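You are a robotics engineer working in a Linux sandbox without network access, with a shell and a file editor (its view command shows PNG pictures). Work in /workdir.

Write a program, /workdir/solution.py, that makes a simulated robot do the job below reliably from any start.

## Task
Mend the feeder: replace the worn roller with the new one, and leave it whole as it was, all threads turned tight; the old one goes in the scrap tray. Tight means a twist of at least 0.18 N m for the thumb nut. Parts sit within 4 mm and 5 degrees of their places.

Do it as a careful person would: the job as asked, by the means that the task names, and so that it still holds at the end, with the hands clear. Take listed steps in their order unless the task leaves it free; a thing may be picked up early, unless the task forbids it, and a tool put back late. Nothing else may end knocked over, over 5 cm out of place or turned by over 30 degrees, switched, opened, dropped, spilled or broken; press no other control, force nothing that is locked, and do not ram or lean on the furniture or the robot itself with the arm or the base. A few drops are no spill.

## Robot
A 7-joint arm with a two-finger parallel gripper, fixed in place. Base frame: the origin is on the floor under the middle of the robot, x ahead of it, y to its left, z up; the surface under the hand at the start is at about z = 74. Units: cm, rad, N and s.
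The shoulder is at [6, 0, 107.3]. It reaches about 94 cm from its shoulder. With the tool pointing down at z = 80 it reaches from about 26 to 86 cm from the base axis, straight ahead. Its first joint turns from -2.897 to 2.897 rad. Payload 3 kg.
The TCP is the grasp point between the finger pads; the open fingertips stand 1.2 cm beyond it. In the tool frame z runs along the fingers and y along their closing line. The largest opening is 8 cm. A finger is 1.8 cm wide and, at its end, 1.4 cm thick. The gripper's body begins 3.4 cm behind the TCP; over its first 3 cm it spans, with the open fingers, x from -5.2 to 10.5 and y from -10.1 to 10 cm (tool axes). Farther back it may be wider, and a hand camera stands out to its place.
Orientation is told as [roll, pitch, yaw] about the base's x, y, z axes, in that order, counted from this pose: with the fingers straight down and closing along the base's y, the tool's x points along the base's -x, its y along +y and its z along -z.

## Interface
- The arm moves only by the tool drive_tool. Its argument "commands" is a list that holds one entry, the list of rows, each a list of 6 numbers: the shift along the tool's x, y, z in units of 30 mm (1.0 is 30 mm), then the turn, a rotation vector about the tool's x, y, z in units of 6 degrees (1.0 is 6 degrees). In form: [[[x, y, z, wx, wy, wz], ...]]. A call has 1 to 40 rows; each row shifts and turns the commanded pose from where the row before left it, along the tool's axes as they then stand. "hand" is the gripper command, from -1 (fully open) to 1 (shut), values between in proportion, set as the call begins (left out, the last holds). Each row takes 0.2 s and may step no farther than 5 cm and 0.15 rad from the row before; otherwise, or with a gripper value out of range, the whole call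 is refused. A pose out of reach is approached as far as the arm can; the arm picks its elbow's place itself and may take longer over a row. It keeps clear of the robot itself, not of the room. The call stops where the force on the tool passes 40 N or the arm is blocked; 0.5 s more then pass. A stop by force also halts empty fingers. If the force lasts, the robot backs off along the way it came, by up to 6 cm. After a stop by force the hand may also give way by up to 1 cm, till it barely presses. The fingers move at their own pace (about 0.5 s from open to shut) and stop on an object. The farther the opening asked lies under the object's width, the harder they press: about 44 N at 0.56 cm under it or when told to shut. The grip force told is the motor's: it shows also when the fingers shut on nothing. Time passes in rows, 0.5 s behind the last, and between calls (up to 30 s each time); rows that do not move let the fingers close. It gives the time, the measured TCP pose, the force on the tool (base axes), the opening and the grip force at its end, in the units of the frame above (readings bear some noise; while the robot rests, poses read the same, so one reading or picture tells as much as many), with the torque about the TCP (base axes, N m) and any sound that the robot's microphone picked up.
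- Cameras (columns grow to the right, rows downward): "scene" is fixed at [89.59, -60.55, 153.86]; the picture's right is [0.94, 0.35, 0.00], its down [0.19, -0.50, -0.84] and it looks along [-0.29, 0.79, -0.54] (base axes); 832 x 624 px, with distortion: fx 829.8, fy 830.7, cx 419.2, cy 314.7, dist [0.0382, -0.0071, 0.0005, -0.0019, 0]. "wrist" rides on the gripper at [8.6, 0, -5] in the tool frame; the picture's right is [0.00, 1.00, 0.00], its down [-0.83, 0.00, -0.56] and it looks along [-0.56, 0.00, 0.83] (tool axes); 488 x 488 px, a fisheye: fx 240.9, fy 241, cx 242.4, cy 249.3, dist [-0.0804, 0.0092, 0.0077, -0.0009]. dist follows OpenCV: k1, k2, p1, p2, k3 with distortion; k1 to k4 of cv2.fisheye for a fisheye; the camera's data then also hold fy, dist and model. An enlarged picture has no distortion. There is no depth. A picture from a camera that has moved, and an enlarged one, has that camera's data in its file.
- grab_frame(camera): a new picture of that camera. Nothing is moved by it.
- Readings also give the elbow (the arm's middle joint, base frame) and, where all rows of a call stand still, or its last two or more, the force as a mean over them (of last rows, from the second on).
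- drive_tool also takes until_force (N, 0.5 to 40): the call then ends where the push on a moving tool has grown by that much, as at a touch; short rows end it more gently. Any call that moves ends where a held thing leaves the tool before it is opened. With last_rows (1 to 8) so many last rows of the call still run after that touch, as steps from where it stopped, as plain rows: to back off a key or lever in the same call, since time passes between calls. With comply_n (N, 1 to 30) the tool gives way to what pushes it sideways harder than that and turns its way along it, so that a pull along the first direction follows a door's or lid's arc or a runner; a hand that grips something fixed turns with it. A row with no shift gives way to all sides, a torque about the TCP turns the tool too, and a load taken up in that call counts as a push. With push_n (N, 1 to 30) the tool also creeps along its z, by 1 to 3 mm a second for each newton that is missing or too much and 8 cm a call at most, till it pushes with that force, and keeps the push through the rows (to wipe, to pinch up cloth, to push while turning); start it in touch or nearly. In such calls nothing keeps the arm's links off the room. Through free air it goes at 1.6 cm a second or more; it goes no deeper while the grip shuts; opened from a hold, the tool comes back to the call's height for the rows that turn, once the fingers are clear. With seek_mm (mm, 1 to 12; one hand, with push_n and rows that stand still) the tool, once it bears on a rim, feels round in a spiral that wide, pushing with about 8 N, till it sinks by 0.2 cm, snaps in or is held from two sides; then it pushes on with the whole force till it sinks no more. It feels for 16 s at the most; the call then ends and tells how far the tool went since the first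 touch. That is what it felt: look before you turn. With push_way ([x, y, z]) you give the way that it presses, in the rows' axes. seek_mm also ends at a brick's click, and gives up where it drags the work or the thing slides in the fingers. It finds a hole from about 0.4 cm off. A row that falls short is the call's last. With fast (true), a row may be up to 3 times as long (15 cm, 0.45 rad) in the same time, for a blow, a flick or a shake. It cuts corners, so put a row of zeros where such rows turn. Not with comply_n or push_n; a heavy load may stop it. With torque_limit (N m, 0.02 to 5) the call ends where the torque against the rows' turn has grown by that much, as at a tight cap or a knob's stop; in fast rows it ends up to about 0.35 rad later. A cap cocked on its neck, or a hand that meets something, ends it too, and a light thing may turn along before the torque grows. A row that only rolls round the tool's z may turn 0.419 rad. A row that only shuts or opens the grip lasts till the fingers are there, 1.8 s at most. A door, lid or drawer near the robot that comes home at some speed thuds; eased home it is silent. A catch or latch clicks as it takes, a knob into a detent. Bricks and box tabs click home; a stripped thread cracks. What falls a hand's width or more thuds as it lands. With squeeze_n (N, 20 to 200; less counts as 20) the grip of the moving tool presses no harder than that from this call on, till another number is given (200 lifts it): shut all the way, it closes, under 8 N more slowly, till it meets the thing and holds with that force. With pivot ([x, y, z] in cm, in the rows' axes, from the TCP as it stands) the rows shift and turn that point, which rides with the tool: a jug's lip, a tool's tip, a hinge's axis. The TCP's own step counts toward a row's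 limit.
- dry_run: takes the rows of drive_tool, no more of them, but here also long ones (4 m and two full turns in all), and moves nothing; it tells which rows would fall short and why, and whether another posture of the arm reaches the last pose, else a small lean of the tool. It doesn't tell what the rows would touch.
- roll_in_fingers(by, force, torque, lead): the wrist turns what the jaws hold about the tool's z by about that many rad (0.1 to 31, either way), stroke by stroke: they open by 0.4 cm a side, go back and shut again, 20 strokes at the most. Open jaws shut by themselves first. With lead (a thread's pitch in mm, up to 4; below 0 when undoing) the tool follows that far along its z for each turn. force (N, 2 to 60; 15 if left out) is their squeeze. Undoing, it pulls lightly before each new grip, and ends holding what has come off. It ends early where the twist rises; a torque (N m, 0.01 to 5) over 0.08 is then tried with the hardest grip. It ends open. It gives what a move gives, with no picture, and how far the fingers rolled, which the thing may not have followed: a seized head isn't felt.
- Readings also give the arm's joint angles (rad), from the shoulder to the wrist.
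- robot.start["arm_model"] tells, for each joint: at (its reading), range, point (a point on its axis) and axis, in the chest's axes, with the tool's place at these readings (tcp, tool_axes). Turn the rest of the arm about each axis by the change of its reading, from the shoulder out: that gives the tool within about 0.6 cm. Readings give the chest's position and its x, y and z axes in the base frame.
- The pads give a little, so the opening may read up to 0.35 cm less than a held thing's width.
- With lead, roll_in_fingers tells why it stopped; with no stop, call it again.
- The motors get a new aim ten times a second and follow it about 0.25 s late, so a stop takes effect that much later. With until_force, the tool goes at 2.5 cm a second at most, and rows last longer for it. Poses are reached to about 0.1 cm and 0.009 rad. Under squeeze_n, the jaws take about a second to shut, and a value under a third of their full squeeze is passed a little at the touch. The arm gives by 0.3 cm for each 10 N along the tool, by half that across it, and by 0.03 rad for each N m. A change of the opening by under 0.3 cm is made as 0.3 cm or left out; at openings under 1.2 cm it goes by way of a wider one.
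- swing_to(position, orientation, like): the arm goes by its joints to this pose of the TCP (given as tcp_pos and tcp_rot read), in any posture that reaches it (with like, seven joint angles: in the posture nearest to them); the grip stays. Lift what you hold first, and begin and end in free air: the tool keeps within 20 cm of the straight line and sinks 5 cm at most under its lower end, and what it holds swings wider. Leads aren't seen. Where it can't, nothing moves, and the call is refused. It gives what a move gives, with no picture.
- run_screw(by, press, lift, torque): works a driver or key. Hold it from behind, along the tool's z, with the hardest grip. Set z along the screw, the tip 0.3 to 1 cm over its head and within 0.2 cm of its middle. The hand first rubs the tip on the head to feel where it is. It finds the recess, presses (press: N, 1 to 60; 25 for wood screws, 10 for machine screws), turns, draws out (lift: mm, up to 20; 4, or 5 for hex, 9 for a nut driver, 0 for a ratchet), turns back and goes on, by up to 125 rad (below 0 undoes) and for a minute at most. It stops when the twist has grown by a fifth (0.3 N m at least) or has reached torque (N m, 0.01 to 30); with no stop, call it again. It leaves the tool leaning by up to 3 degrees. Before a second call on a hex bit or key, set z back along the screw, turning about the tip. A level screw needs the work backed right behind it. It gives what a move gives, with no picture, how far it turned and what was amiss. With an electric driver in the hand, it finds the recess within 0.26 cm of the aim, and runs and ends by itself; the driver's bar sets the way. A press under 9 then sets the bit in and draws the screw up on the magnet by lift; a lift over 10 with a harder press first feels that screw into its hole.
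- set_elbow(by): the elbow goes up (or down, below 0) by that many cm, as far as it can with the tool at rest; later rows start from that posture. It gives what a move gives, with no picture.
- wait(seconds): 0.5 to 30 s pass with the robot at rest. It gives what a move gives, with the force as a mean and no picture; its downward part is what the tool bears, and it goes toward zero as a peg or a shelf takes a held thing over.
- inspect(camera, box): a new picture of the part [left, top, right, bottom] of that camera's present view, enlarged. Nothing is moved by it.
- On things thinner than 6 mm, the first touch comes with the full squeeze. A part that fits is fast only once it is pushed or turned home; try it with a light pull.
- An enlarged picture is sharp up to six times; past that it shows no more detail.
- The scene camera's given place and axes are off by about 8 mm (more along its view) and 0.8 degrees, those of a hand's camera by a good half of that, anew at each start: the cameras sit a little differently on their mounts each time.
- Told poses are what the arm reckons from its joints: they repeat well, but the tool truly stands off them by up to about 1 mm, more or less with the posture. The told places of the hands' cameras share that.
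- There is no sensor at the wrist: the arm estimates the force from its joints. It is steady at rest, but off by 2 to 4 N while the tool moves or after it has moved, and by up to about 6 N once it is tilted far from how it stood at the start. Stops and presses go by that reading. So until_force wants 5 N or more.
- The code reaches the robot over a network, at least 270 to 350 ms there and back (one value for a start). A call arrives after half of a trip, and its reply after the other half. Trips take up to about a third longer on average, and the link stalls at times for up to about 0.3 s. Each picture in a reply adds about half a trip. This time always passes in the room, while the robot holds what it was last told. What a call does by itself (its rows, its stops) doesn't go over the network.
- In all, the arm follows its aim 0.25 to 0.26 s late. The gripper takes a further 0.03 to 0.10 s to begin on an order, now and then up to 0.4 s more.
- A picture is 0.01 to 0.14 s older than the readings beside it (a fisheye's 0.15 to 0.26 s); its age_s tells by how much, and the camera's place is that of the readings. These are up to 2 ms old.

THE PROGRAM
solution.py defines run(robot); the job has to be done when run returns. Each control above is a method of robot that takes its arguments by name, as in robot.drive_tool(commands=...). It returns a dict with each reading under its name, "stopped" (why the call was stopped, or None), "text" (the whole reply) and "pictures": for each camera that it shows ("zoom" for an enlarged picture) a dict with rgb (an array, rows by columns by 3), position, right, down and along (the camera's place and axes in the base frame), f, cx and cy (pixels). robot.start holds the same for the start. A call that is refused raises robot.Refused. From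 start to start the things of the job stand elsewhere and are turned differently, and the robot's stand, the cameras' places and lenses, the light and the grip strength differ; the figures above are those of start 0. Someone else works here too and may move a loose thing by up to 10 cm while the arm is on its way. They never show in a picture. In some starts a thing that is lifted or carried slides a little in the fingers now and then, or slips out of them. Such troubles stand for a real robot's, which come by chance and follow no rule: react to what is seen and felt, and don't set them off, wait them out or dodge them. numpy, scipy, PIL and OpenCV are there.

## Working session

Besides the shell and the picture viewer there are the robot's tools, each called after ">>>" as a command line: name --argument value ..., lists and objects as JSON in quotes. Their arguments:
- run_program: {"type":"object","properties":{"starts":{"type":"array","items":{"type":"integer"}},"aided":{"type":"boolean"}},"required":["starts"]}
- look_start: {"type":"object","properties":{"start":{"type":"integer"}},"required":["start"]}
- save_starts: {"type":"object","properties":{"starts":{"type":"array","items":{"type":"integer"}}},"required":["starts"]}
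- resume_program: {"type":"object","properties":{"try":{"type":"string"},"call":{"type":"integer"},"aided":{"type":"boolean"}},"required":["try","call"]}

Start 0 reads:
time_s: 0.0
tcp_pos: [38.76, 40.43, 106.72]
tcp_rot: [0.0, 0.0, 0.0]
contact_force: [0.0, 0.0, 0.0]
moment: [0.0, 0.0, 0.0]
gripper_width: 8.01
grasp_force: 0.0
joint angles: [0.88, -0.077, 0.01, 2.169, 0.0, 1.047, 0.89]
elbow: [9.69, 4.5, 139.4]
chest position: [-0.0, 0.03, 107.31]
chest axes: [[1.0, 0.0, 0.0], [0.0, 1.0, 0.0], [0.0, 0.0, 1.0]]
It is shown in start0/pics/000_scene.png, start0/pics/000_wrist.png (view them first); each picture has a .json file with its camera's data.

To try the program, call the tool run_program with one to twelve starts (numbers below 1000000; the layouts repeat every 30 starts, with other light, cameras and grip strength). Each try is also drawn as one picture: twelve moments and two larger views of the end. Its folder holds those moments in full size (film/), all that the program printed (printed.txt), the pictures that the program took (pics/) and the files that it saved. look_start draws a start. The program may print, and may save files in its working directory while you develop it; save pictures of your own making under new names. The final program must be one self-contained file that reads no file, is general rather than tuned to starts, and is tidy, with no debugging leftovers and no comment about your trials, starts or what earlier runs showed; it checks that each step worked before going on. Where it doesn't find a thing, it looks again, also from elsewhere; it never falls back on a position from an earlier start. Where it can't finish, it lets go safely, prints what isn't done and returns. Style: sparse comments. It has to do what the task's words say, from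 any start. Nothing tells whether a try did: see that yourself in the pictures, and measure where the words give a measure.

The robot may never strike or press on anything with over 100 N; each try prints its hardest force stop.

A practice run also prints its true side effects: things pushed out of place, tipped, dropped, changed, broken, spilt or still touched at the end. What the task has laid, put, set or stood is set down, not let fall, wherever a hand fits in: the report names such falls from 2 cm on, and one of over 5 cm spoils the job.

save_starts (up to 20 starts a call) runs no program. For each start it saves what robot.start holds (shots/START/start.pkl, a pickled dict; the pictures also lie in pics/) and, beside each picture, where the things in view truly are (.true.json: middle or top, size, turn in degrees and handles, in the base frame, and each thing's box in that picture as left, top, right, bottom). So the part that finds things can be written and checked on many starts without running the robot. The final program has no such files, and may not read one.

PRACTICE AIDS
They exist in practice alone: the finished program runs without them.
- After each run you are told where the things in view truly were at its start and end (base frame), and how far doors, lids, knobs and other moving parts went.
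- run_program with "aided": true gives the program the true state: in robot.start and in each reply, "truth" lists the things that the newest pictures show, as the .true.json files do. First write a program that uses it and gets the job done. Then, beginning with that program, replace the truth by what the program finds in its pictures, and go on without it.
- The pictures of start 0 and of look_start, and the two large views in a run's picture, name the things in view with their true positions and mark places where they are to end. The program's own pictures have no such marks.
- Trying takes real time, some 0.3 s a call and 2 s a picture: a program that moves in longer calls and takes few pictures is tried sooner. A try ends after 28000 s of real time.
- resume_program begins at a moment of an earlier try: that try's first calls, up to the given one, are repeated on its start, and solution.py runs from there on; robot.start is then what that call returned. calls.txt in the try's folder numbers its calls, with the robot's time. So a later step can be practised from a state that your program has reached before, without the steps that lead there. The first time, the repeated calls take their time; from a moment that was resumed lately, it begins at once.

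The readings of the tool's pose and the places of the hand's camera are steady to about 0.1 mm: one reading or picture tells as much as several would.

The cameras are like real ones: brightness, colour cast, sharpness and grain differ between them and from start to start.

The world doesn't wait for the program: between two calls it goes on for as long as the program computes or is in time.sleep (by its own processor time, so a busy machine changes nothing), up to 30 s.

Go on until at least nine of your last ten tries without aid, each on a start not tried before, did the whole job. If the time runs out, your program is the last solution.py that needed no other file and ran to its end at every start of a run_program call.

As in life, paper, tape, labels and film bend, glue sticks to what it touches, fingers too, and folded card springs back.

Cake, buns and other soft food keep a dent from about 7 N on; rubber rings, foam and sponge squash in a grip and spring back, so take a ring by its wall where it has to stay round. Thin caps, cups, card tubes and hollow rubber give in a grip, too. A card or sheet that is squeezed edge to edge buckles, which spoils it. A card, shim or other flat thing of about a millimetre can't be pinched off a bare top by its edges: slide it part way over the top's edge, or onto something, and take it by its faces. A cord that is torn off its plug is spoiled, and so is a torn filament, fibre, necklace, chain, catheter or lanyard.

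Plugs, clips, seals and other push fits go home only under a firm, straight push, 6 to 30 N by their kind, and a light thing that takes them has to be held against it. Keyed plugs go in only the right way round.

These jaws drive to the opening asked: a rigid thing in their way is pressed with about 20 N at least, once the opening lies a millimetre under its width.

```bash
cd /workdir; ls -laR . | head -50; cat start0/pics/*.json; nproc; python3 -c "import cv2, scipy, numpy; print(cv2.__version__, scipy.__version__, numpy.__version__)"
```

```text
.:
total 16
drwxr-xr-x  4 agent agent 4096 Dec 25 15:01 .
drwxr-xr-x 22 root  root  4096 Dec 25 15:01 ..
drwxr-xr-x  2 agent agent 4096 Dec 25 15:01 pics
drwxr-xr-x  3 agent agent 4096 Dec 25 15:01 start0

./pics:
total 8
drwxr-xr-x 2 agent agent 4096 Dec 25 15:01 .
drwxr-xr-x 4 agent agent 4096 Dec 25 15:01 ..

./start0:
total 12
drwxr-xr-x 3 agent agent 4096 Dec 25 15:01 .
drwxr-xr-x 4 agent agent 4096 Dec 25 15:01 ..
drwxr-xr-x 2 agent agent 4096 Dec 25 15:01 pics

./start0/pics:
total 940
drwxr-xr-x 2 agent agent   4096 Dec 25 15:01 .
drwxr-xr-x 3 agent agent   4096 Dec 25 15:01 ..
-rw-r--r-- 1 agent agent    275 Jan  1  1970 000_scene.json
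-rw-r--r-- 1 agent agent 655990 Jan  1  1970 000_scene.png
-rw-r--r-- 1 agent agent    270 Jan  1  1970 000_wrist.json
-rw-r--r-- 1 agent agent 284056 Jan  1  1970 000_wrist.png
{"position": [89.59, -60.55, 153.86], "right": [0.9378, 0.3472, 0.0], "down": [0.1865, -0.5035, -0.8436], "along": [-0.2929, 0.7911, -0.5369], "f": 829.8, "cx": 419.2, "cy": 314.7, "fy": 830.7, "dist": [0.0382, -0.0071, 0.0005, -0.0019, 0], "model": "radial", "age_s": 0.101}{"position": [30.23, 40.37, 111.73], "right": [-0.0009, 1.0, -0.0004], "down": [0.8269, 0.0011, 0.5622], "along": [0.5622, 0.0002, -0.8269], "f": 240.9, "cx": 242.4, "cy": 249.3, "fy": 241.0, "dist": [-0.0804, 0.0092, 0.0077, -0.0009], "model": "fisheye", "age_s": 0.18}2
4.12.0 1.16.1 2.3.5
```

View /workdir/start0/pics/000_scene.png

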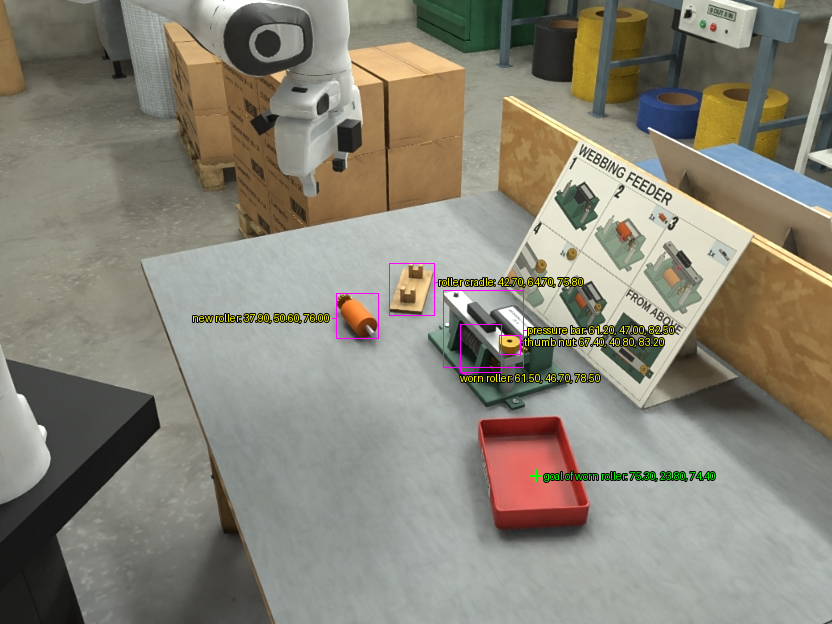

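View /workdir/start0/pics/000_wrist.png

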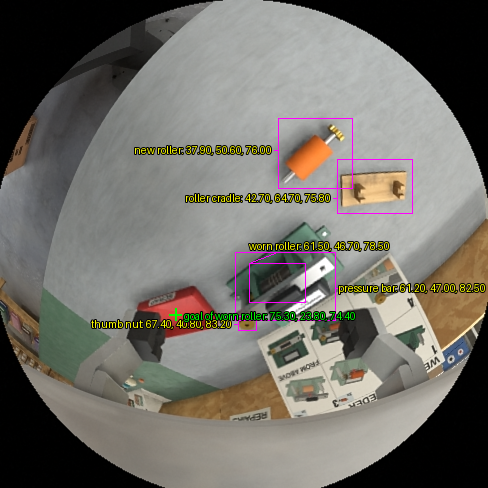

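>>> save_starts --starts '[0,1,2,3,4,5,6,7,8,9,10,11,12,13,14,15,16,17,18,19]'

```text
shots/0: start.pkl, pics/000_scene.true.json, pics/000_wrist.true.json
shots/1: start.pkl, pics/000_scene.true.json, pics/000_wrist.true.json
shots/2: start.pkl, pics/000_scene.true.json, pics/000_wrist.true.json
shots/3: start.pkl, pics/000_scene.true.json, pics/000_wrist.true.json
shots/4: start.pkl, pics/000_scene.true.json, pics/000_wrist.true.json
shots/5: start.pkl, pics/000_scene.true.json, pics/000_wrist.true.json
shots/6: start.pkl, pics/000_scene.true.json, pics/000_wrist.true.json
shots/7: start.pkl, pics/000_scene.true.json, pics/000_wrist.true.json
shots/8: start.pkl, pics/000_scene.true.json, pics/000_wrist.true.json
shots/9: start.pkl, pics/000_scene.true.json, pics/000_wrist.true.json
shots/10: start.pkl, pics/000_scene.true.json, pics/000_wrist.true.json
shots/11: start.pkl, pics/000_scene.true.json, pics/000_wrist.true.json
shots/12: start.pkl, pics/000_scene.true.json, pics/000_wrist.true.json
shots/13: start.pkl, pics/000_scene.true.json, pics/000_wrist.true.json
shots/14: start.pkl, pics/000_scene.true.json, pics/000_wrist.true.json
shots/15: start.pkl, pics/000_scene.true.json, pics/000_wrist.true.json
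shots/16: start.pkl, pics/000_scene.true.json, pics/000_wrist.true.json
shots/17: start.pkl, pics/000_scene.true.json, pics/000_wrist.true.json
shots/18: start.pkl, pics/000_scene.true.json, pics/000_wrist.true.json
shots/19: start.pkl, pics/000_scene.true.json, pics/000_wrist.true.json
```

```bash
cd /workdir; ls -R shots | head -30; cat shots/0/pics/*.true.json
```

```text
shots:
0
1
10
11
12
13
14
15
16
17
18
19
2
3
4
5
6
7
8
9

shots/0:
pics
start.pkl

shots/0/pics:
000_scene.json
000_scene.png
000_scene.true.json
{"time_s": 0.0, "things": [{"name": "new roller", "centre": [37.9, 50.6, 76.0], "size": [12.6, 4.0, 4.0], "yaw": 139.0, "tilt": 0, "foot_top_z": [74.0, 78.0], "box": [336, 293, 378, 338]}, {"name": "pressure bar", "centre": [61.2, 47.0, 82.5], "size": [20.8, 3.2, 3.2], "yaw": -45.0, "tilt": 0, "foot_top_z": [80.9, 84.1], "box": [443, 290, 523, 367]}, {"name": "thumb nut", "centre": [67.4, 40.8, 83.2], "size": [3.2, 3.2, 1.8], "yaw": -45.0, "tilt": 0, "foot_top_z": [82.3, 84.1], "box": [499, 335, 520, 354]}, {"name": "worn roller", "centre": [61.5, 46.7, 78.5], "size": [12.6, 4.0, 4.0], "yaw": -45.0, "tilt": 0, "foot_top_z": [76.5, 80.5], "box": [460, 324, 501, 372]}, {"name": "scrap tray", "top": [75.3, 23.8, 74.4], "size": [16.4, 10.4], "yaw": -66.0}, {"name": "roller cradle", "centre": [42.7, 64.7, 75.8], "size": [15.0, 6.0, 3.6], "yaw": -79.0, "tilt": 0, "foot_top_z": [74.0, 77.6], "box": [389, 263, 434, 315]}]}{"time_s": 0.0, "things": [{"name": "new roller", "centre": [37.9, 50.6, 76.0], "size": [12.6, 4.0, 4.0], "yaw": 139.0, "tilt": 0, "foot_top_z": [74.0, 78.0], "box": [278, 118, 352, 188]}, {"name": "pressure bar", "centre": [61.2, 47.0, 82.5], "size": [20.8, 3.2, 3.2], "yaw": -45.0, "tilt": 0, "foot_top_z": [80.9, 84.1], "box": [235, 252, 335, 320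]}, {"name": "thumb nut", "centre": [67.4, 40.8, 83.2], "size": [3.2, 3.2, 1.8], "yaw": -45.0, "tilt": 0, "foot_top_z": [82.3, 84.1], "box": [238, 316, 256, 330]}, {"name": "worn roller", "centre": [61.5, 46.7, 78.5], "size": [12.6, 4.0, 4.0], "yaw": -45.0, "tilt": 0, "foot_top_z": [76.5, 80.5], "box": [249, 263, 305, 302]}, {"name": "scrap tray", "top": [75.3, 23.8, 74.4], "size": [16.4, 10.4], "yaw": -66.0}, {"name": "roller cradle", "centre": [42.7, 64.7, 75.8], "size": [15.0, 6.0, 3.6], "yaw": -79.0, "tilt": 0, "foot_top_z": [74.0, 77.6], "box": [337, 159, 412, 213]}]}
```

>>> save_starts --starts '[20,21,22,23,24,25,26,27,28,29,30,31,32,33,34,35,36,37,38,39]'

```text
shots/20: start.pkl, pics/000_scene.true.json, pics/000_wrist.true.json
shots/21: start.pkl, pics/000_scene.true.json, pics/000_wrist.true.json
shots/22: start.pkl, pics/000_scene.true.json, pics/000_wrist.true.json
shots/23: start.pkl, pics/000_scene.true.json, pics/000_wrist.true.json
shots/24: start.pkl, pics/000_scene.true.json, pics/000_wrist.true.json
shots/25: start.pkl, pics/000_scene.true.json, pics/000_wrist.true.json
shots/26: start.pkl, pics/000_scene.true.json, pics/000_wrist.true.json
shots/27: start.pkl, pics/000_scene.true.json, pics/000_wrist.true.json
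shots/28: start.pkl, pics/000_scene.true.json, pics/000_wrist.true.json
shots/29: start.pkl, pics/000_scene.true.json, pics/000_wrist.true.json
shots/30: start.pkl, pics/000_scene.true.json, pics/000_wrist.true.json
shots/31: start.pkl, pics/000_scene.true.json, pics/000_wrist.true.json
shots/32: start.pkl, pics/000_scene.true.json, pics/000_wrist.true.json
shots/33: start.pkl, pics/000_scene.true.json, pics/000_wrist.true.json
shots/34: start.pkl, pics/000_scene.true.json, pics/000_wrist.true.json
shots/35: start.pkl, pics/000_scene.true.json, pics/000_wrist.true.json
shots/36: start.pkl, pics/000_scene.true.json, pics/000_wrist.true.json
shots/37: start.pkl, pics/000_scene.true.json, pics/000_wrist.true.json
shots/38: start.pkl, pics/000_scene.true.json, pics/000_wrist.true.json
shots/39: start.pkl, pics/000_scene.true.json, pics/000_wrist.true.json
```

```bash
cd /workdir; cat > /tmp/a.py <<'E'
import json,pickle,numpy as np,cv2
for s in range(40):
    d=pickle.load(open(f'shots/{s}/start.pkl','rb'))
    if s==0:
        for k,v in d.items():
            if k!='pictures': print(k,v)
        print({k:v for k,v in d['pictures']['wrist'].items() if k!='rgb'})
    t=json.load(open(f'shots/{s}/pics/000_scene.true.json'))
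    print(s,d['tcp_pos'],d['tcp_rot'],d['pictures']['scene']['position'])
    for x in t['things']:
        print('    ',x['name'],x.get('centre',x.get('top')),x['size'],x['yaw'],x.get('tilt'))
E
python3 /tmp/a.py
```

```text
stopped None
text time_s: 0.0
tcp_pos: [38.76, 40.43, 106.72]
tcp_rot: [0.0, 0.0, 0.0]
contact_force: [0.0, 0.0, 0.0]
moment: [0.0, 0.0, 0.0]
gripper_width: 8.01
grasp_force: 0.0
joint angles: [0.88, -0.077, 0.01, 2.169, 0.0, 1.047, 0.89]
elbow: [9.69, 4.5, 139.4]
chest position: [-0.0, 0.03, 107.31]
chest axes: [[1.0, 0.0, 0.0], [0.0, 1.0, 0.0], [0.0, 0.0, 1.0]]
time_s 0.0
tcp_pos [38.76, 40.43, 106.72]
tcp_rot [0.0, 0.0, 0.0]
contact_force [0.0, 0.0, 0.0]
moment [0.0, 0.0, 0.0]
gripper_width 8.01
grasp_force 0.0
joint angles [0.88, -0.077, 0.01, 2.169, 0.0, 1.047, 0.89]
elbow [9.69, 4.5, 139.4]
chest position [-0.0, 0.03, 107.31]
chest axes [[1.0, 0.0, 0.0], [0.0, 1.0, 0.0], [0.0, 0.0, 1.0]]
arm_model {'at': [0.87912, -0.07592, 0.0103, 2.16979, 0.00052, 1.04667, 0.88942], 'range': [[-2.86234, 2.86234], [-1.72788, 1.72788], [-2.86234, 2.86234], [0.10472, 3.03687], [-2.86234, 2.86234], [-0.57596, 3.12414], [-3.64774, 2.07694]], 'point': [[6.0, 0.0, 0.0], [6.0, 0.0, 0.0], [4.47, -1.85, 31.51], [9.65, 4.54, 32.13], [33.21, 33.57, 20.1], [33.21, 33.57, 20.1], [38.76, 40.41, 9.41]], 'axis': [[0.0, 0.0, 1.0], [-0.7702, 0.6379, 0.0], [-0.0484, -0.0585, 0.9971], [-0.7767, 0.6299, -0.0008], [0.546, 0.6726, -0.4996], [-0.7765, 0.6301, -0.0003], [0.0009, 0.0006, -1.0]], 'slides': [False, False, False, False, False, False, False], 'tcp': [38.77, 40.42, -0.59], 'tool_axes': [[-1.0, 0.0003, -0.0009], [0.0003, 1.0, 0.0006], [0.0009, 0.0006, -1.0]]}
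{'position': array([ 30.23,  40.37, 111.73]), 'right': array([-9.e-04,  1.e+00, -4.e-04]), 'down': array([0.8269, 0.0011, 0.5622]), 'along': array([ 5.622e-01,  2.000e-04, -8.269e-01]), 'f': 240.9, 'cx': 242.4, 'cy': 249.3, 'fy': 241.0, 'dist': array([-0.0804,  0.0092,  0.0077, -0.0009]), 'model': 'fisheye', 'age_s': 0.18}
0 [38.76, 40.43, 106.72] [0.0, 0.0, 0.0] [ 89.59 -60.55 153.86]
     new roller [37.9, 50.6, 76.0] [12.6, 4.0, 4.0] 139.0 0
     pressure bar [61.2, 47.0, 82.5] [20.8, 3.2, 3.2] -45.0 0
     thumb nut [67.4, 40.8, 83.2] [3.2, 3.2, 1.8] -45.0 0
     worn roller [61.5, 46.7, 78.5] [12.6, 4.0, 4.0] -45.0 0
     scrap tray [75.3, 23.8, 74.4] [16.4, 10.4] -66.0 None
     roller cradle [42.7, 64.7, 75.8] [15.0, 6.0, 3.6] -79.0 0
1 [47.77, 29.07, 108.11] [0.0, 0.0, 0.0] [-40.91  73.8  156.45]
     new roller [46.0, 39.7, 76.0] [12.6, 4.0, 4.0] -25.0 0
     pressure bar [57.6, 57.6, 82.5] [20.8, 3.2, 3.2] -45.0 0
     thumb nut [63.9, 51.4, 83.2] [3.2, 3.2, 1.8] -45.0 0
     worn roller [58.0, 57.3, 78.5] [12.6, 4.0, 4.0] -45.0 0
     scrap tray [73.9, 36.6, 74.4] [16.4, 10.4] -77.0 None
     scrap tray [73.9, 36.6, 75.7] [18.0, 12.0, 3.5] -77.0 0
2 [33.52, 44.69, 112.59] [0.0, 0.0, 0.0] [ 63.09 -22.9  144.07]
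     new roller [38.4, 47.4, 76.0] [12.6, 4.0, 4.0] -26.0 74
     pressure bar [57.6, 50.6, 82.5] [20.8, 3.2, 3.2] -45.0 0
     thumb nut [63.9, 44.3, 83.2] [3.2, 3.2, 1.8] -45.0 0
     worn roller [58.0, 50.2, 78.5] [12.6, 4.0, 4.0] -45.0 0
     scrap tray [75.5, 38.1, 74.4] [16.4, 10.4] -29.0 None
3 [38.73, 10.67, 107.05] [0.0, 0.0, 0.0] [ 17.99 -68.86 147.04]
     new roller [76.4, 4.0, 76.0] [12.6, 4.0, 4.0] 178.0 150
     pressure bar [71.5, -10.0, 82.5] [20.8, 3.2, 3.2] -90.0 0
     thumb nut [71.5, -18.8, 83.2] [3.2, 3.2, 1.8] -90.0 0
     worn roller [71.5, -10.5, 78.5] [12.6, 4.0, 4.0] -90.0 0
     scrap tray [74.0, -40.6, 74.4] [16.4, 10.4] -59.0 None
4 [32.9, 45.28, 105.97] [0.0, 0.0, 0.0] [ 69.97 -19.42 154.03]
     new roller [45.8, 49.7, 76.0] [12.6, 4.0, 4.0] -177.0 0
     pressure bar [61.2, 54.1, 82.5] [20.8, 3.2, 3.2] -45.0 0
     thumb nut [67.4, 47.9, 83.2] [3.2, 3.2, 1.8] -45.0 0
     worn roller [61.5, 53.7, 78.5] [12.6, 4.0, 4.0] -45.0 0
     scrap tray [75.1, 32.1, 74.4] [16.4, 10.4] -23.0 None
5 [40.71, -1.54, 109.5] [0.0, 0.0, 0.0] [ 62.94 -23.27 160.19]
     new roller [48.3, 44.7, 76.0] [12.6, 4.0, 4.0] -49.0 0
     pressure bar [61.2, 54.1, 82.5] [20.8, 3.2, 3.2] -45.0 0
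     thumb nut [67.4, 47.9, 83.2] [3.2, 3.2, 1.8] -45.0 0
     worn roller [61.5, 53.7, 78.5] [12.6, 4.0, 4.0] -45.0 0
     scrap tray [76.8, 31.3, 74.4] [16.4, 10.4] -42.0 None
6 [52.65, -13.33, 111.62] [0.0, 0.0, 0.0] [ 44.02  51.83 139.83]
     new roller [61.7, 8.1, 76.0] [12.6, 4.0, 4.0] -169.0 0
     pressure bar [71.5, -5.0, 82.5] [20.8, 3.2, 3.2] -90.0 0
     thumb nut [71.5, -13.8, 83.2] [3.2, 3.2, 1.8] -90.0 0
     worn roller [71.5, -5.5, 78.5] [12.6, 4.0, 4.0] -90.0 0
     scrap tray [64.0, -30.0, 74.4] [16.4, 10.4] -53.0 None
     scrap tray [64.0, -30.0, 75.7] [18.0, 12.0, 3.5] -53.0 0
7 [17.23, 38.33, 105.71] [0.0, 0.0, 0.0] [ 34.7  -21.54 186.24]
     new roller [26.1, 63.1, 76.0] [12.6, 4.0, 4.0] -108.0 0
     pressure bar [47.0, 61.2, 82.5] [20.8, 3.2, 3.2] -45.0 0
     thumb nut [53.2, 54.9, 83.2] [3.2, 3.2, 1.8] -45.0 0
     worn roller [47.4, 60.8, 78.5] [12.6, 4.0, 4.0] -45.0 0
     scrap tray [59.4, 39.7, 74.4] [16.4, 10.4] -67.0 None
8 [0.79, 40.97, 109.67] [0.0, 0.0, 0.0] [ 59.01 -16.67 158.79]
     new roller [31.8, 55.2, 76.0] [12.6, 4.0, 4.0] -89.0 0
     pressure bar [54.1, 54.1, 82.5] [20.8, 3.2, 3.2] -45.0 0
     thumb nut [60.3, 47.9, 83.2] [3.2, 3.2, 1.8] -45.0 0
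     worn roller [54.4, 53.7, 78.5] [12.6, 4.0, 4.0] -45.0 0
     scrap tray [60.3, 31.6, 74.4] [16.4, 10.4] -66.0 None
9 [51.59, 1.88, 106.36] [0.0, 0.0, 0.001] [ 25.52  54.7  138.01]
     new roller [70.7, 24.4, 76.0] [12.6, 4.0, 4.0] 13.0 139
     pressure bar [71.5, 5.0, 82.5] [20.8, 3.2, 3.2] -90.0 0
     thumb nut [71.5, -3.8, 83.2] [3.2, 3.2, 1.8] -90.0 0
     worn roller [71.5, 4.5, 78.5] [12.6, 4.0, 4.0] -90.0 0
     scrap tray [67.8, -23.0, 74.4] [16.4, 10.4] -86.0 None
     scrap tray [67.8, -23.0, 75.7] [18.0, 12.0, 3.5] -86.0 0
10 [34.27, -34.34, 106.44] [0.0, 0.0, 0.0] [ -4.16  56.83 179.78]
     new roller [88.0, 24.8, 76.0] [12.6, 4.0, 4.0] -85.0 0
     pressure bar [71.5, -5.0, 82.5] [20.8, 3.2, 3.2] -90.0 0
     thumb nut [71.5, -13.8, 83.2] [3.2, 3.2, 1.8] -90.0 0
     worn roller [71.5, -5.5, 78.5] [12.6, 4.0, 4.0] -90.0 0
     scrap tray [76.0, -31.8, 74.4] [16.4, 10.4] -78.0 None
11 [31.28, 46.42, 112.18] [0.0, 0.0, 0.0] [-51.1    7.8  169.27]
     new roller [8.7, 55.4, 76.0] [12.6, 4.0, 4.0] 137.0 0
     pressure bar [10.0, 71.5, 82.5] [20.8, 3.2, 3.2] 0.0 0
     thumb nut [18.8, 71.5, 83.2] [3.2, 3.2, 1.8] 0.0 0
     worn roller [10.5, 71.5, 78.5] [12.6, 4.0, 4.0] 0.0 0
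     scrap tray [35.7, 63.8, 74.4] [16.4, 10.4] -9.0 None
     scrap tray [35.7, 63.8, 75.7] [18.0, 12.0, 3.5] -9.0 0
12 [5.23, 38.79, 108.92] [0.0, 0.0, 0.0] [ 85.33 -28.73 144.59]
     new roller [38.7, 64.5, 76.0] [12.6, 4.0, 4.0] -134.0 70
     pressure bar [57.6, 50.6, 82.5] [20.8, 3.2, 3.2] -45.0 0
     thumb nut [63.9, 44.3, 83.2] [3.2, 3.2, 1.8] -45.0 0
     worn roller [58.0, 50.2, 78.5] [12.6, 4.0, 4.0] -45.0 0
     scrap tray [71.0, 25.6, 74.4] [16.4, 10.4] -66.0 None
13 [38.99, 0.32, 110.02] [0.0, 0.002, 0.0] [ 48.99 -28.94 157.25]
     new roller [50.0, 33.4, 76.0] [12.6, 4.0, 4.0] -14.0 0
     pressure bar [61.2, 47.0, 82.5] [20.8, 3.2, 3.2] -45.0 0
     thumb nut [67.4, 40.8, 83.2] [3.2, 3.2, 1.8] -45.0 0
     worn roller [61.5, 46.7, 78.5] [12.6, 4.0, 4.0] -45.0 0
     scrap tray [81.7, 26.1, 74.4] [16.4, 10.4] -48.0 None
14 [39.34, 11.76, 103.7] [0.0, 0.0, 0.0] [ 38.38 -66.   144.48]
     new roller [80.3, 8.9, 76.0] [12.6, 4.0, 4.0] 27.0 45
     pressure bar [71.5, -5.0, 82.5] [20.8, 3.2, 3.2] -90.0 0
     thumb nut [71.5, -13.8, 83.2] [3.2, 3.2, 1.8] -90.0 0
     worn roller [71.5, -5.5, 78.5] [12.6, 4.0, 4.0] -90.0 0
     scrap tray [60.9, -24.2, 74.4] [16.4, 10.4] -61.0 None
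     roller cradle [69.2, 20.4, 75.8] [15.0, 6.0, 3.6] -106.0 0
15 [35.34, 17.65, 111.28] [-0.002, 0.0, 0.0] [ 36.51  55.34 146.12]
     new roller [58.9, 8.6, 76.0] [12.6, 4.0, 4.0] 33.0 0
     pressure bar [71.5, -5.0, 82.5] [20.8, 3.2, 3.2] -90.0 0
     thumb nut [71.5, -13.8, 83.2] [3.2, 3.2, 1.8] -90.0 0
     worn roller [71.5, -5.5, 78.5] [12.6, 4.0, 4.0] -90.0 0
     scrap tray [77.3, -31.1, 74.4] [16.4, 10.4] -71.0 None
16 [36.06, -17.79, 110.5] [0.0, 0.0, 0.002] [ 25.89  77.23 180.76]
     new roller [81.8, 29.5, 76.0] [12.6, 4.0, 4.0] -107.0 0
     pressure bar [71.5, 0.0, 82.5] [20.8, 3.2, 3.2] -90.0 0
     thumb nut [71.5, -8.8, 83.2] [3.2, 3.2, 1.8] -90.0 0
     worn roller [71.5, -0.5, 78.5] [12.6, 4.0, 4.0] -90.0 0
     scrap tray [65.5, -24.0, 74.4] [16.4, 10.4] -88.0 None
17 [44.72, -18.78, 105.38] [-0.002, 0.0, 0.004] [ 26.2   72.23 175.13]
     new roller [55.8, 14.0, 76.0] [12.6, 4.0, 4.0] 41.0 0
     pressure bar [71.5, 5.0, 82.5] [20.8, 3.2, 3.2] -90.0 0
     thumb nut [71.5, -3.8, 83.2] [3.2, 3.2, 1.8] -90.0 0
     worn roller [71.5, 4.5, 78.5] [12.6, 4.0, 4.0] -90.0 0
     scrap tray [61.6, -20.9, 74.4] [16.4, 10.4] -112.0 None
     scrap tray [61.6, -20.9, 75.7] [18.0, 12.0, 3.5] -112.0 0
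18 [21.5, 41.89, 103.85] [0.0, 0.0, 0.0] [ 64.2 -43.7 166.1]
     new roller [37.3, 58.9, 76.0] [12.6, 4.0, 4.0] -172.0 0
     pressure bar [54.1, 61.2, 82.5] [20.8, 3.2, 3.2] -45.0 0
     thumb nut [60.3, 54.9, 83.2] [3.2, 3.2, 1.8] -45.0 0
     worn roller [54.4, 60.8, 78.5] [12.6, 4.0, 4.0] -45.0 0
     scrap tray [62.6, 41.1, 74.4] [16.4, 10.4] -10.0 None
19 [49.1, -2.21, 108.26] [0.0, 0.0, 0.0] [ -4.88  43.01 158.62]
     new roller [41.2, 61.9, 76.0] [12.6, 4.0, 4.0] 140.0 0
     pressure bar [64.7, 50.6, 82.5] [20.8, 3.2, 3.2] -45.0 0
     thumb nut [70.9, 44.3, 83.2] [3.2, 3.2, 1.8] -45.0 0
     worn roller [65.1, 50.2, 78.5] [12.6, 4.0, 4.0] -45.0 0
     scrap tray [75.9, 28.9, 74.4] [16.4, 10.4] -67.0 None
20 [55.48, 4.02, 112.16] [0.0, 0.0, 0.0] [ 22.99 -69.51 188.12]
     new roller [59.4, 25.3, 76.0] [12.6, 4.0, 4.0] 66.0 71
     pressure bar [71.5, -5.0, 82.5] [20.8, 3.2, 3.2] -90.0 0
     thumb nut [71.5, -13.8, 83.2] [3.2, 3.2, 1.8] -90.0 0
     worn roller [71.5, -5.5, 78.5] [12.6, 4.0, 4.0] -90.0 0
     scrap tray [72.0, -29.1, 74.4] [16.4, 10.4] -70.0 None
21 [39.19, -3.78, 105.06] [0.0, 0.0, 0.0] [-24.83  50.98 184.49]
     new roller [56.2, 60.2, 76.0] [12.6, 4.0, 4.0] 49.0 173
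     pressure bar [61.2, 47.0, 82.5] [20.8, 3.2, 3.2] -45.0 0
     thumb nut [67.4, 40.8, 83.2] [3.2, 3.2, 1.8] -45.0 0
     worn roller [61.5, 46.7, 78.5] [12.6, 4.0, 4.0] -45.0 0
     scrap tray [79.5, 29.6, 74.4] [16.4, 10.4] -45.0 None
22 [23.68, 39.48, 103.56] [0.0, 0.0, 0.002] [ 17.08 -54.74 181.94]
     new roller [55.0, 45.2, 76.0] [12.6, 4.0, 4.0] -97.0 0
     pressure bar [71.5, 35.0, 82.5] [20.8, 3.2, 3.2] -90.0 0
     thumb nut [71.5, 26.2, 83.2] [3.2, 3.2, 1.8] -90.0 0
     worn roller [71.5, 34.5, 78.5] [12.6, 4.0, 4.0] -90.0 0
     scrap tray [85.2, 8.6, 74.4] [16.4, 10.4] -81.0 None
23 [39.2, 12.27, 104.84] [-0.002, -0.001, 0.002] [ 25.68 -72.05 179.46]
     new roller [73.8, 24.3, 76.0] [12.6, 4.0, 4.0] -15.0 0
     pressure bar [71.5, 10.0, 82.5] [20.8, 3.2, 3.2] -90.0 0
     thumb nut [71.5, 1.2, 83.2] [3.2, 3.2, 1.8] -90.0 0
     worn roller [71.5, 9.5, 78.5] [12.6, 4.0, 4.0] -90.0 0
     scrap tray [67.2, -17.5, 74.4] [16.4, 10.4] -74.0 None
24 [40.43, 7.52, 112.14] [-0.002, -0.003, 0.0] [ 43.58 -55.69 139.21]
     new roller [55.1, 29.8, 76.0] [12.6, 4.0, 4.0] -151.0 0
     pressure bar [76.5, 20.0, 82.5] [20.8, 3.2, 3.2] -90.0 0
     thumb nut [76.5, 11.2, 83.2] [3.2, 3.2, 1.8] -90.0 0
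     worn roller [76.5, 19.5, 78.5] [12.6, 4.0, 4.0] -90.0 0
     scrap tray [79.9, -2.0, 74.4] [16.4, 10.4] -83.0 None
25 [48.05, -22.98, 105.74] [0.0, 0.0, 0.0] [ 30.32  57.23 146.21]
     new roller [64.7, 31.8, 76.5] [12.6, 4.0, 4.0] 18.0 53
     pressure bar [71.5, 10.0, 82.5] [20.8, 3.2, 3.2] -90.0 0
     thumb nut [71.5, 1.2, 83.2] [3.2, 3.2, 1.8] -90.0 0
     worn roller [71.5, 9.5, 78.5] [12.6, 4.0, 4.0] -90.0 0
     scrap tray [64.2, -10.2, 74.4] [16.4, 10.4] -117.0 None
     scrap tray [64.2, -10.2, 75.7] [18.0, 12.0, 3.5] -117.0 0
26 [33.03, 35.51, 107.71] [0.0, 0.002, 0.0] [-55.53  43.74 137.83]
     new roller [9.3, 61.0, 76.0] [12.6, 4.0, 4.0] 178.0 0
     pressure bar [5.0, 71.5, 82.5] [20.8, 3.2, 3.2] 0.0 0
     thumb nut [13.8, 71.5, 83.2] [3.2, 3.2, 1.8] 0.0 0
     worn roller [5.5, 71.5, 78.5] [12.6, 4.0, 4.0] 0.0 0
     scrap tray [30.6, 64.0, 74.4] [16.4, 10.4] -2.0 None
     scrap tray [30.6, 64.0, 75.7] [18.0, 12.0, 3.5] -2.0 0
27 [35.69, 14.68, 106.35] [0.0, 0.0, 0.0] [ 54.15 -27.37 137.85]
     new roller [35.8, 56.7, 76.0] [12.6, 4.0, 4.0] -178.0 0
     pressure bar [50.6, 57.6, 82.5] [20.8, 3.2, 3.2] -45.0 0
     thumb nut [56.8, 51.4, 83.2] [3.2, 3.2, 1.8] -45.0 0
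     worn roller [50.9, 57.3, 78.5] [12.6, 4.0, 4.0] -45.0 0
     scrap tray [68.5, 43.0, 74.4] [16.4, 10.4] -36.0 None
28 [42.49, 23.41, 104.95] [-0.002, 0.0, 0.002] [ 41.62 -67.12 140.18]
     new roller [88.3, 29.5, 76.0] [12.6, 4.0, 4.0] -57.0 0
     pressure bar [76.5, 0.0, 82.5] [20.8, 3.2, 3.2] -90.0 0
     thumb nut [76.5, -8.8, 83.2] [3.2, 3.2, 1.8] -90.0 0
     worn roller [76.5, -0.5, 78.5] [12.6, 4.0, 4.0] -90.0 0
     scrap tray [71.1, -25.0, 74.4] [16.4, 10.4] -119.0 None
     roller cradle [73.8, 22.9, 75.8] [15.0, 6.0, 3.6] -126.0 0
29 [41.18, 5.56, 112.57] [-0.002, 0.002, 0.002] [ 64.05  -4.74 163.78]
     new roller [34.6, 67.6, 76.0] [12.6, 4.0, 4.0] 96.0 0
     pressure bar [57.6, 57.6, 82.5] [20.8, 3.2, 3.2] -45.0 0
     thumb nut [63.9, 51.4, 83.2] [3.2, 3.2, 1.8] -45.0 0
     worn roller [58.0, 57.3, 78.5] [12.6, 4.0, 4.0] -45.0 0
     scrap tray [68.8, 37.5, 74.4] [16.4, 10.4] -60.0 None
30 [52.62, 0.86, 103.87] [0.0, 0.0, 0.0] [-16.71  53.97 183.87]
     new roller [37.9, 50.6, 76.0] [12.6, 4.0, 4.0] 139.0 0
     pressure bar [61.2, 47.0, 82.5] [20.8, 3.2, 3.2] -45.0 0
     thumb nut [67.4, 40.8, 83.2] [3.2, 3.2, 1.8] -45.0 0
     worn roller [61.5, 46.7, 78.5] [12.6, 4.0, 4.0] -45.0 0
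     scrap tray [75.3, 23.8, 74.4] [16.4, 10.4] -66.0 None
     scrap tray [75.3, 23.8, 75.7] [18.0, 12.0, 3.5] -66.0 0
31 [52.73, 18.17, 104.82] [0.0, 0.0, 0.0] [-13.92  56.95 139.74]
     new roller [46.0, 39.7, 76.0] [12.6, 4.0, 4.0] -25.0 0
     pressure bar [57.6, 57.6, 82.5] [20.8, 3.2, 3.2] -45.0 0
     thumb nut [63.9, 51.4, 83.2] [3.2, 3.2, 1.8] -45.0 0
     worn roller [58.0, 57.3, 78.5] [12.6, 4.0, 4.0] -45.0 0
     scrap tray [73.9, 36.6, 74.4] [16.4, 10.4] -77.0 None
     scrap tray [73.9, 36.6, 75.7] [18.0, 12.0, 3.5] -77.0 0
32 [43.7, 21.05, 107.4] [0.0, 0.0, 0.0] [ 61.29  -9.13 157.89]
     new roller [38.4, 47.4, 76.0] [12.6, 4.0, 4.0] -26.0 74
     pressure bar [57.6, 50.6, 82.5] [20.8, 3.2, 3.2] -45.0 0
     thumb nut [63.9, 44.3, 83.2] [3.2, 3.2, 1.8] -45.0 0
     worn roller [58.0, 50.2, 78.5] [12.6, 4.0, 4.0] -45.0 0
     scrap tray [75.5, 38.1, 74.4] [16.4, 10.4] -29.0 None
33 [49.1, 6.1, 104.57] [-0.004, -0.002, 0.003] [ 40.3  -72.34 152.93]
     new roller [76.4, 4.0, 76.0] [12.6, 4.0, 4.0] 178.0 150
     pressure bar [71.5, -10.0, 82.5] [20.8, 3.2, 3.2] -90.0 0
     thumb nut [71.5, -18.8, 83.2] [3.2, 3.2, 1.8] -90.0 0
     worn roller [71.5, -10.5, 78.5] [12.6, 4.0, 4.0] -90.0 0
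     scrap tray [74.0, -40.7, 74.4] [16.4, 10.4] -59.0 None
     roller cradle [74.6, 18.5, 75.8] [15.0, 6.0, 3.6] -110.0 0
34 [35.52, 33.06, 108.56] [0.0, 0.0, 0.0] [ 63.74 -15.27 158.96]
     new roller [45.8, 49.7, 76.0] [12.6, 4.0, 4.0] -177.0 0
     pressure bar [61.2, 54.1, 82.5] [20.8, 3.2, 3.2] -45.0 0
     thumb nut [67.4, 47.9, 83.2] [3.2, 3.2, 1.8] -45.0 0
     worn roller [61.5, 53.7, 78.5] [12.6, 4.0, 4.0] -45.0 0
     scrap tray [75.1, 32.1, 74.4] [16.4, 10.4] -23.0 None
35 [51.94, -3.68, 112.43] [0.0, 0.0, 0.002] [  7.9   42.19 163.72]
     new roller [48.3, 44.7, 76.0] [12.6, 4.0, 4.0] -49.0 0
     pressure bar [61.2, 54.1, 82.5] [20.8, 3.2, 3.2] -45.0 0
     thumb nut [67.4, 47.9, 83.2] [3.2, 3.2, 1.8] -45.0 0
     worn roller [61.5, 53.7, 78.5] [12.6, 4.0, 4.0] -45.0 0
     scrap tray [76.8, 31.3, 74.4] [16.4, 10.4] -42.0 None
36 [39.06, 28.76, 111.69] [0.0, 0.0, 0.0] [ 16.87 -53.64 153.43]
     new roller [61.7, 8.1, 76.0] [12.6, 4.0, 4.0] -169.0 0
     pressure bar [71.5, -5.0, 82.5] [20.8, 3.2, 3.2] -90.0 0
     thumb nut [71.5, -13.8, 83.2] [3.2, 3.2, 1.8] -90.0 0
     worn roller [71.5, -5.5, 78.5] [12.6, 4.0, 4.0] -90.0 0
     scrap tray [64.0, -30.0, 74.4] [16.4, 10.4] -53.0 None
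37 [-0.12, 51.52, 111.56] [0.001, 0.0, 0.0] [ 42.86 -33.37 185.14]
     new roller [26.1, 63.1, 76.0] [12.6, 4.0, 4.0] -108.0 0
     pressure bar [47.0, 61.2, 82.5] [20.8, 3.2, 3.2] -45.0 0
     thumb nut [53.2, 54.9, 83.2] [3.2, 3.2, 1.8] -45.0 0
     worn roller [47.4, 60.8, 78.5] [12.6, 4.0, 4.0] -45.0 0
     scrap tray [59.4, 39.7, 74.4] [16.4, 10.4] -67.0 None
38 [38.82, 7.15, 109.56] [0.0, 0.0, 0.0] [ 65.44 -13.43 154.01]
     new roller [31.8, 55.2, 76.0] [12.6, 4.0, 4.0] -89.0 0
     pressure bar [54.1, 54.1, 82.5] [20.8, 3.2, 3.2] -45.0 0
     thumb nut [60.3, 47.9, 83.2] [3.2, 3.2, 1.8] -45.0 0
     worn roller [54.4, 53.7, 78.5] [12.6, 4.0, 4.0] -45.0 0
     scrap tray [60.3, 31.6, 74.4] [16.4, 10.4] -66.0 None
39 [46.33, 25.79, 110.29] [0.0, 0.0, 0.0] [ 34.33 -38.39 159.88]
     new roller [70.7, 24.4, 76.0] [12.6, 4.0, 4.0] 13.0 139
     pressure bar [71.5, 5.0, 82.5] [20.8, 3.2, 3.2] -90.0 0
     thumb nut [71.5, -3.8, 83.2] [3.2, 3.2, 1.8] -90.0 0
     worn roller [71.5, 4.5, 78.5] [12.6, 4.0, 4.0] -90.0 0
     scrap tray [67.8, -23.0, 74.4] [16.4, 10.4] -86.0 None
```

```bash
cd /workdir; mkdir -p dev; cat > dev/mont.py <<'E'
import cv2,numpy as np,sys
def mont(files,out,cols,scale=1.0,labels=None):
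    ims=[]
    for i,f in enumerate(files):
        im=cv2.imread(f) if isinstance(f,str) else f.copy()
        im=cv2.resize(im,None,fx=scale,fy=scale,interpolation=cv2.INTER_AREA if scale<1 else cv2.INTER_CUBIC)
        if labels: cv2.putText(im,str(labels[i]),(5,20),0,0.7,(0,255,255),2)
        ims.append(im)
    h=max(i.shape[0] for i in ims);w=max(i.shape[1] for i in ims)
    rows=(len(ims)+cols-1)//cols
    o=np.zeros((rows*h,cols*w,3),np.uint8)
    for k,im in enumerate(ims):
        o[k//cols*h:k//cols*h+im.shape[0],k%cols*w:k%cols*w+im.shape[1]]=im
    cv2.imwrite(out,o)
if __name__=='__main__':
    mont(sys.argv[4:],sys.argv[1],int(sys.argv[2]),float(sys.argv[3]),labels=list(range(len(sys.argv)-4)))
E
python3 - <<'E'
import sys; sys.path.insert(0,'dev')
from mont import mont
mont([f'shots/{s}/pics/000_scene.png' for s in range(1,13)],'dev/m1.png',4,0.6,list(range(1,13)))
mont([f'shots/{s}/pics/000_scene.png' for s in range(13,29)],'dev/m2.png',4,0.6,list(range(13,29)))
E
```

```text
(no output)
```

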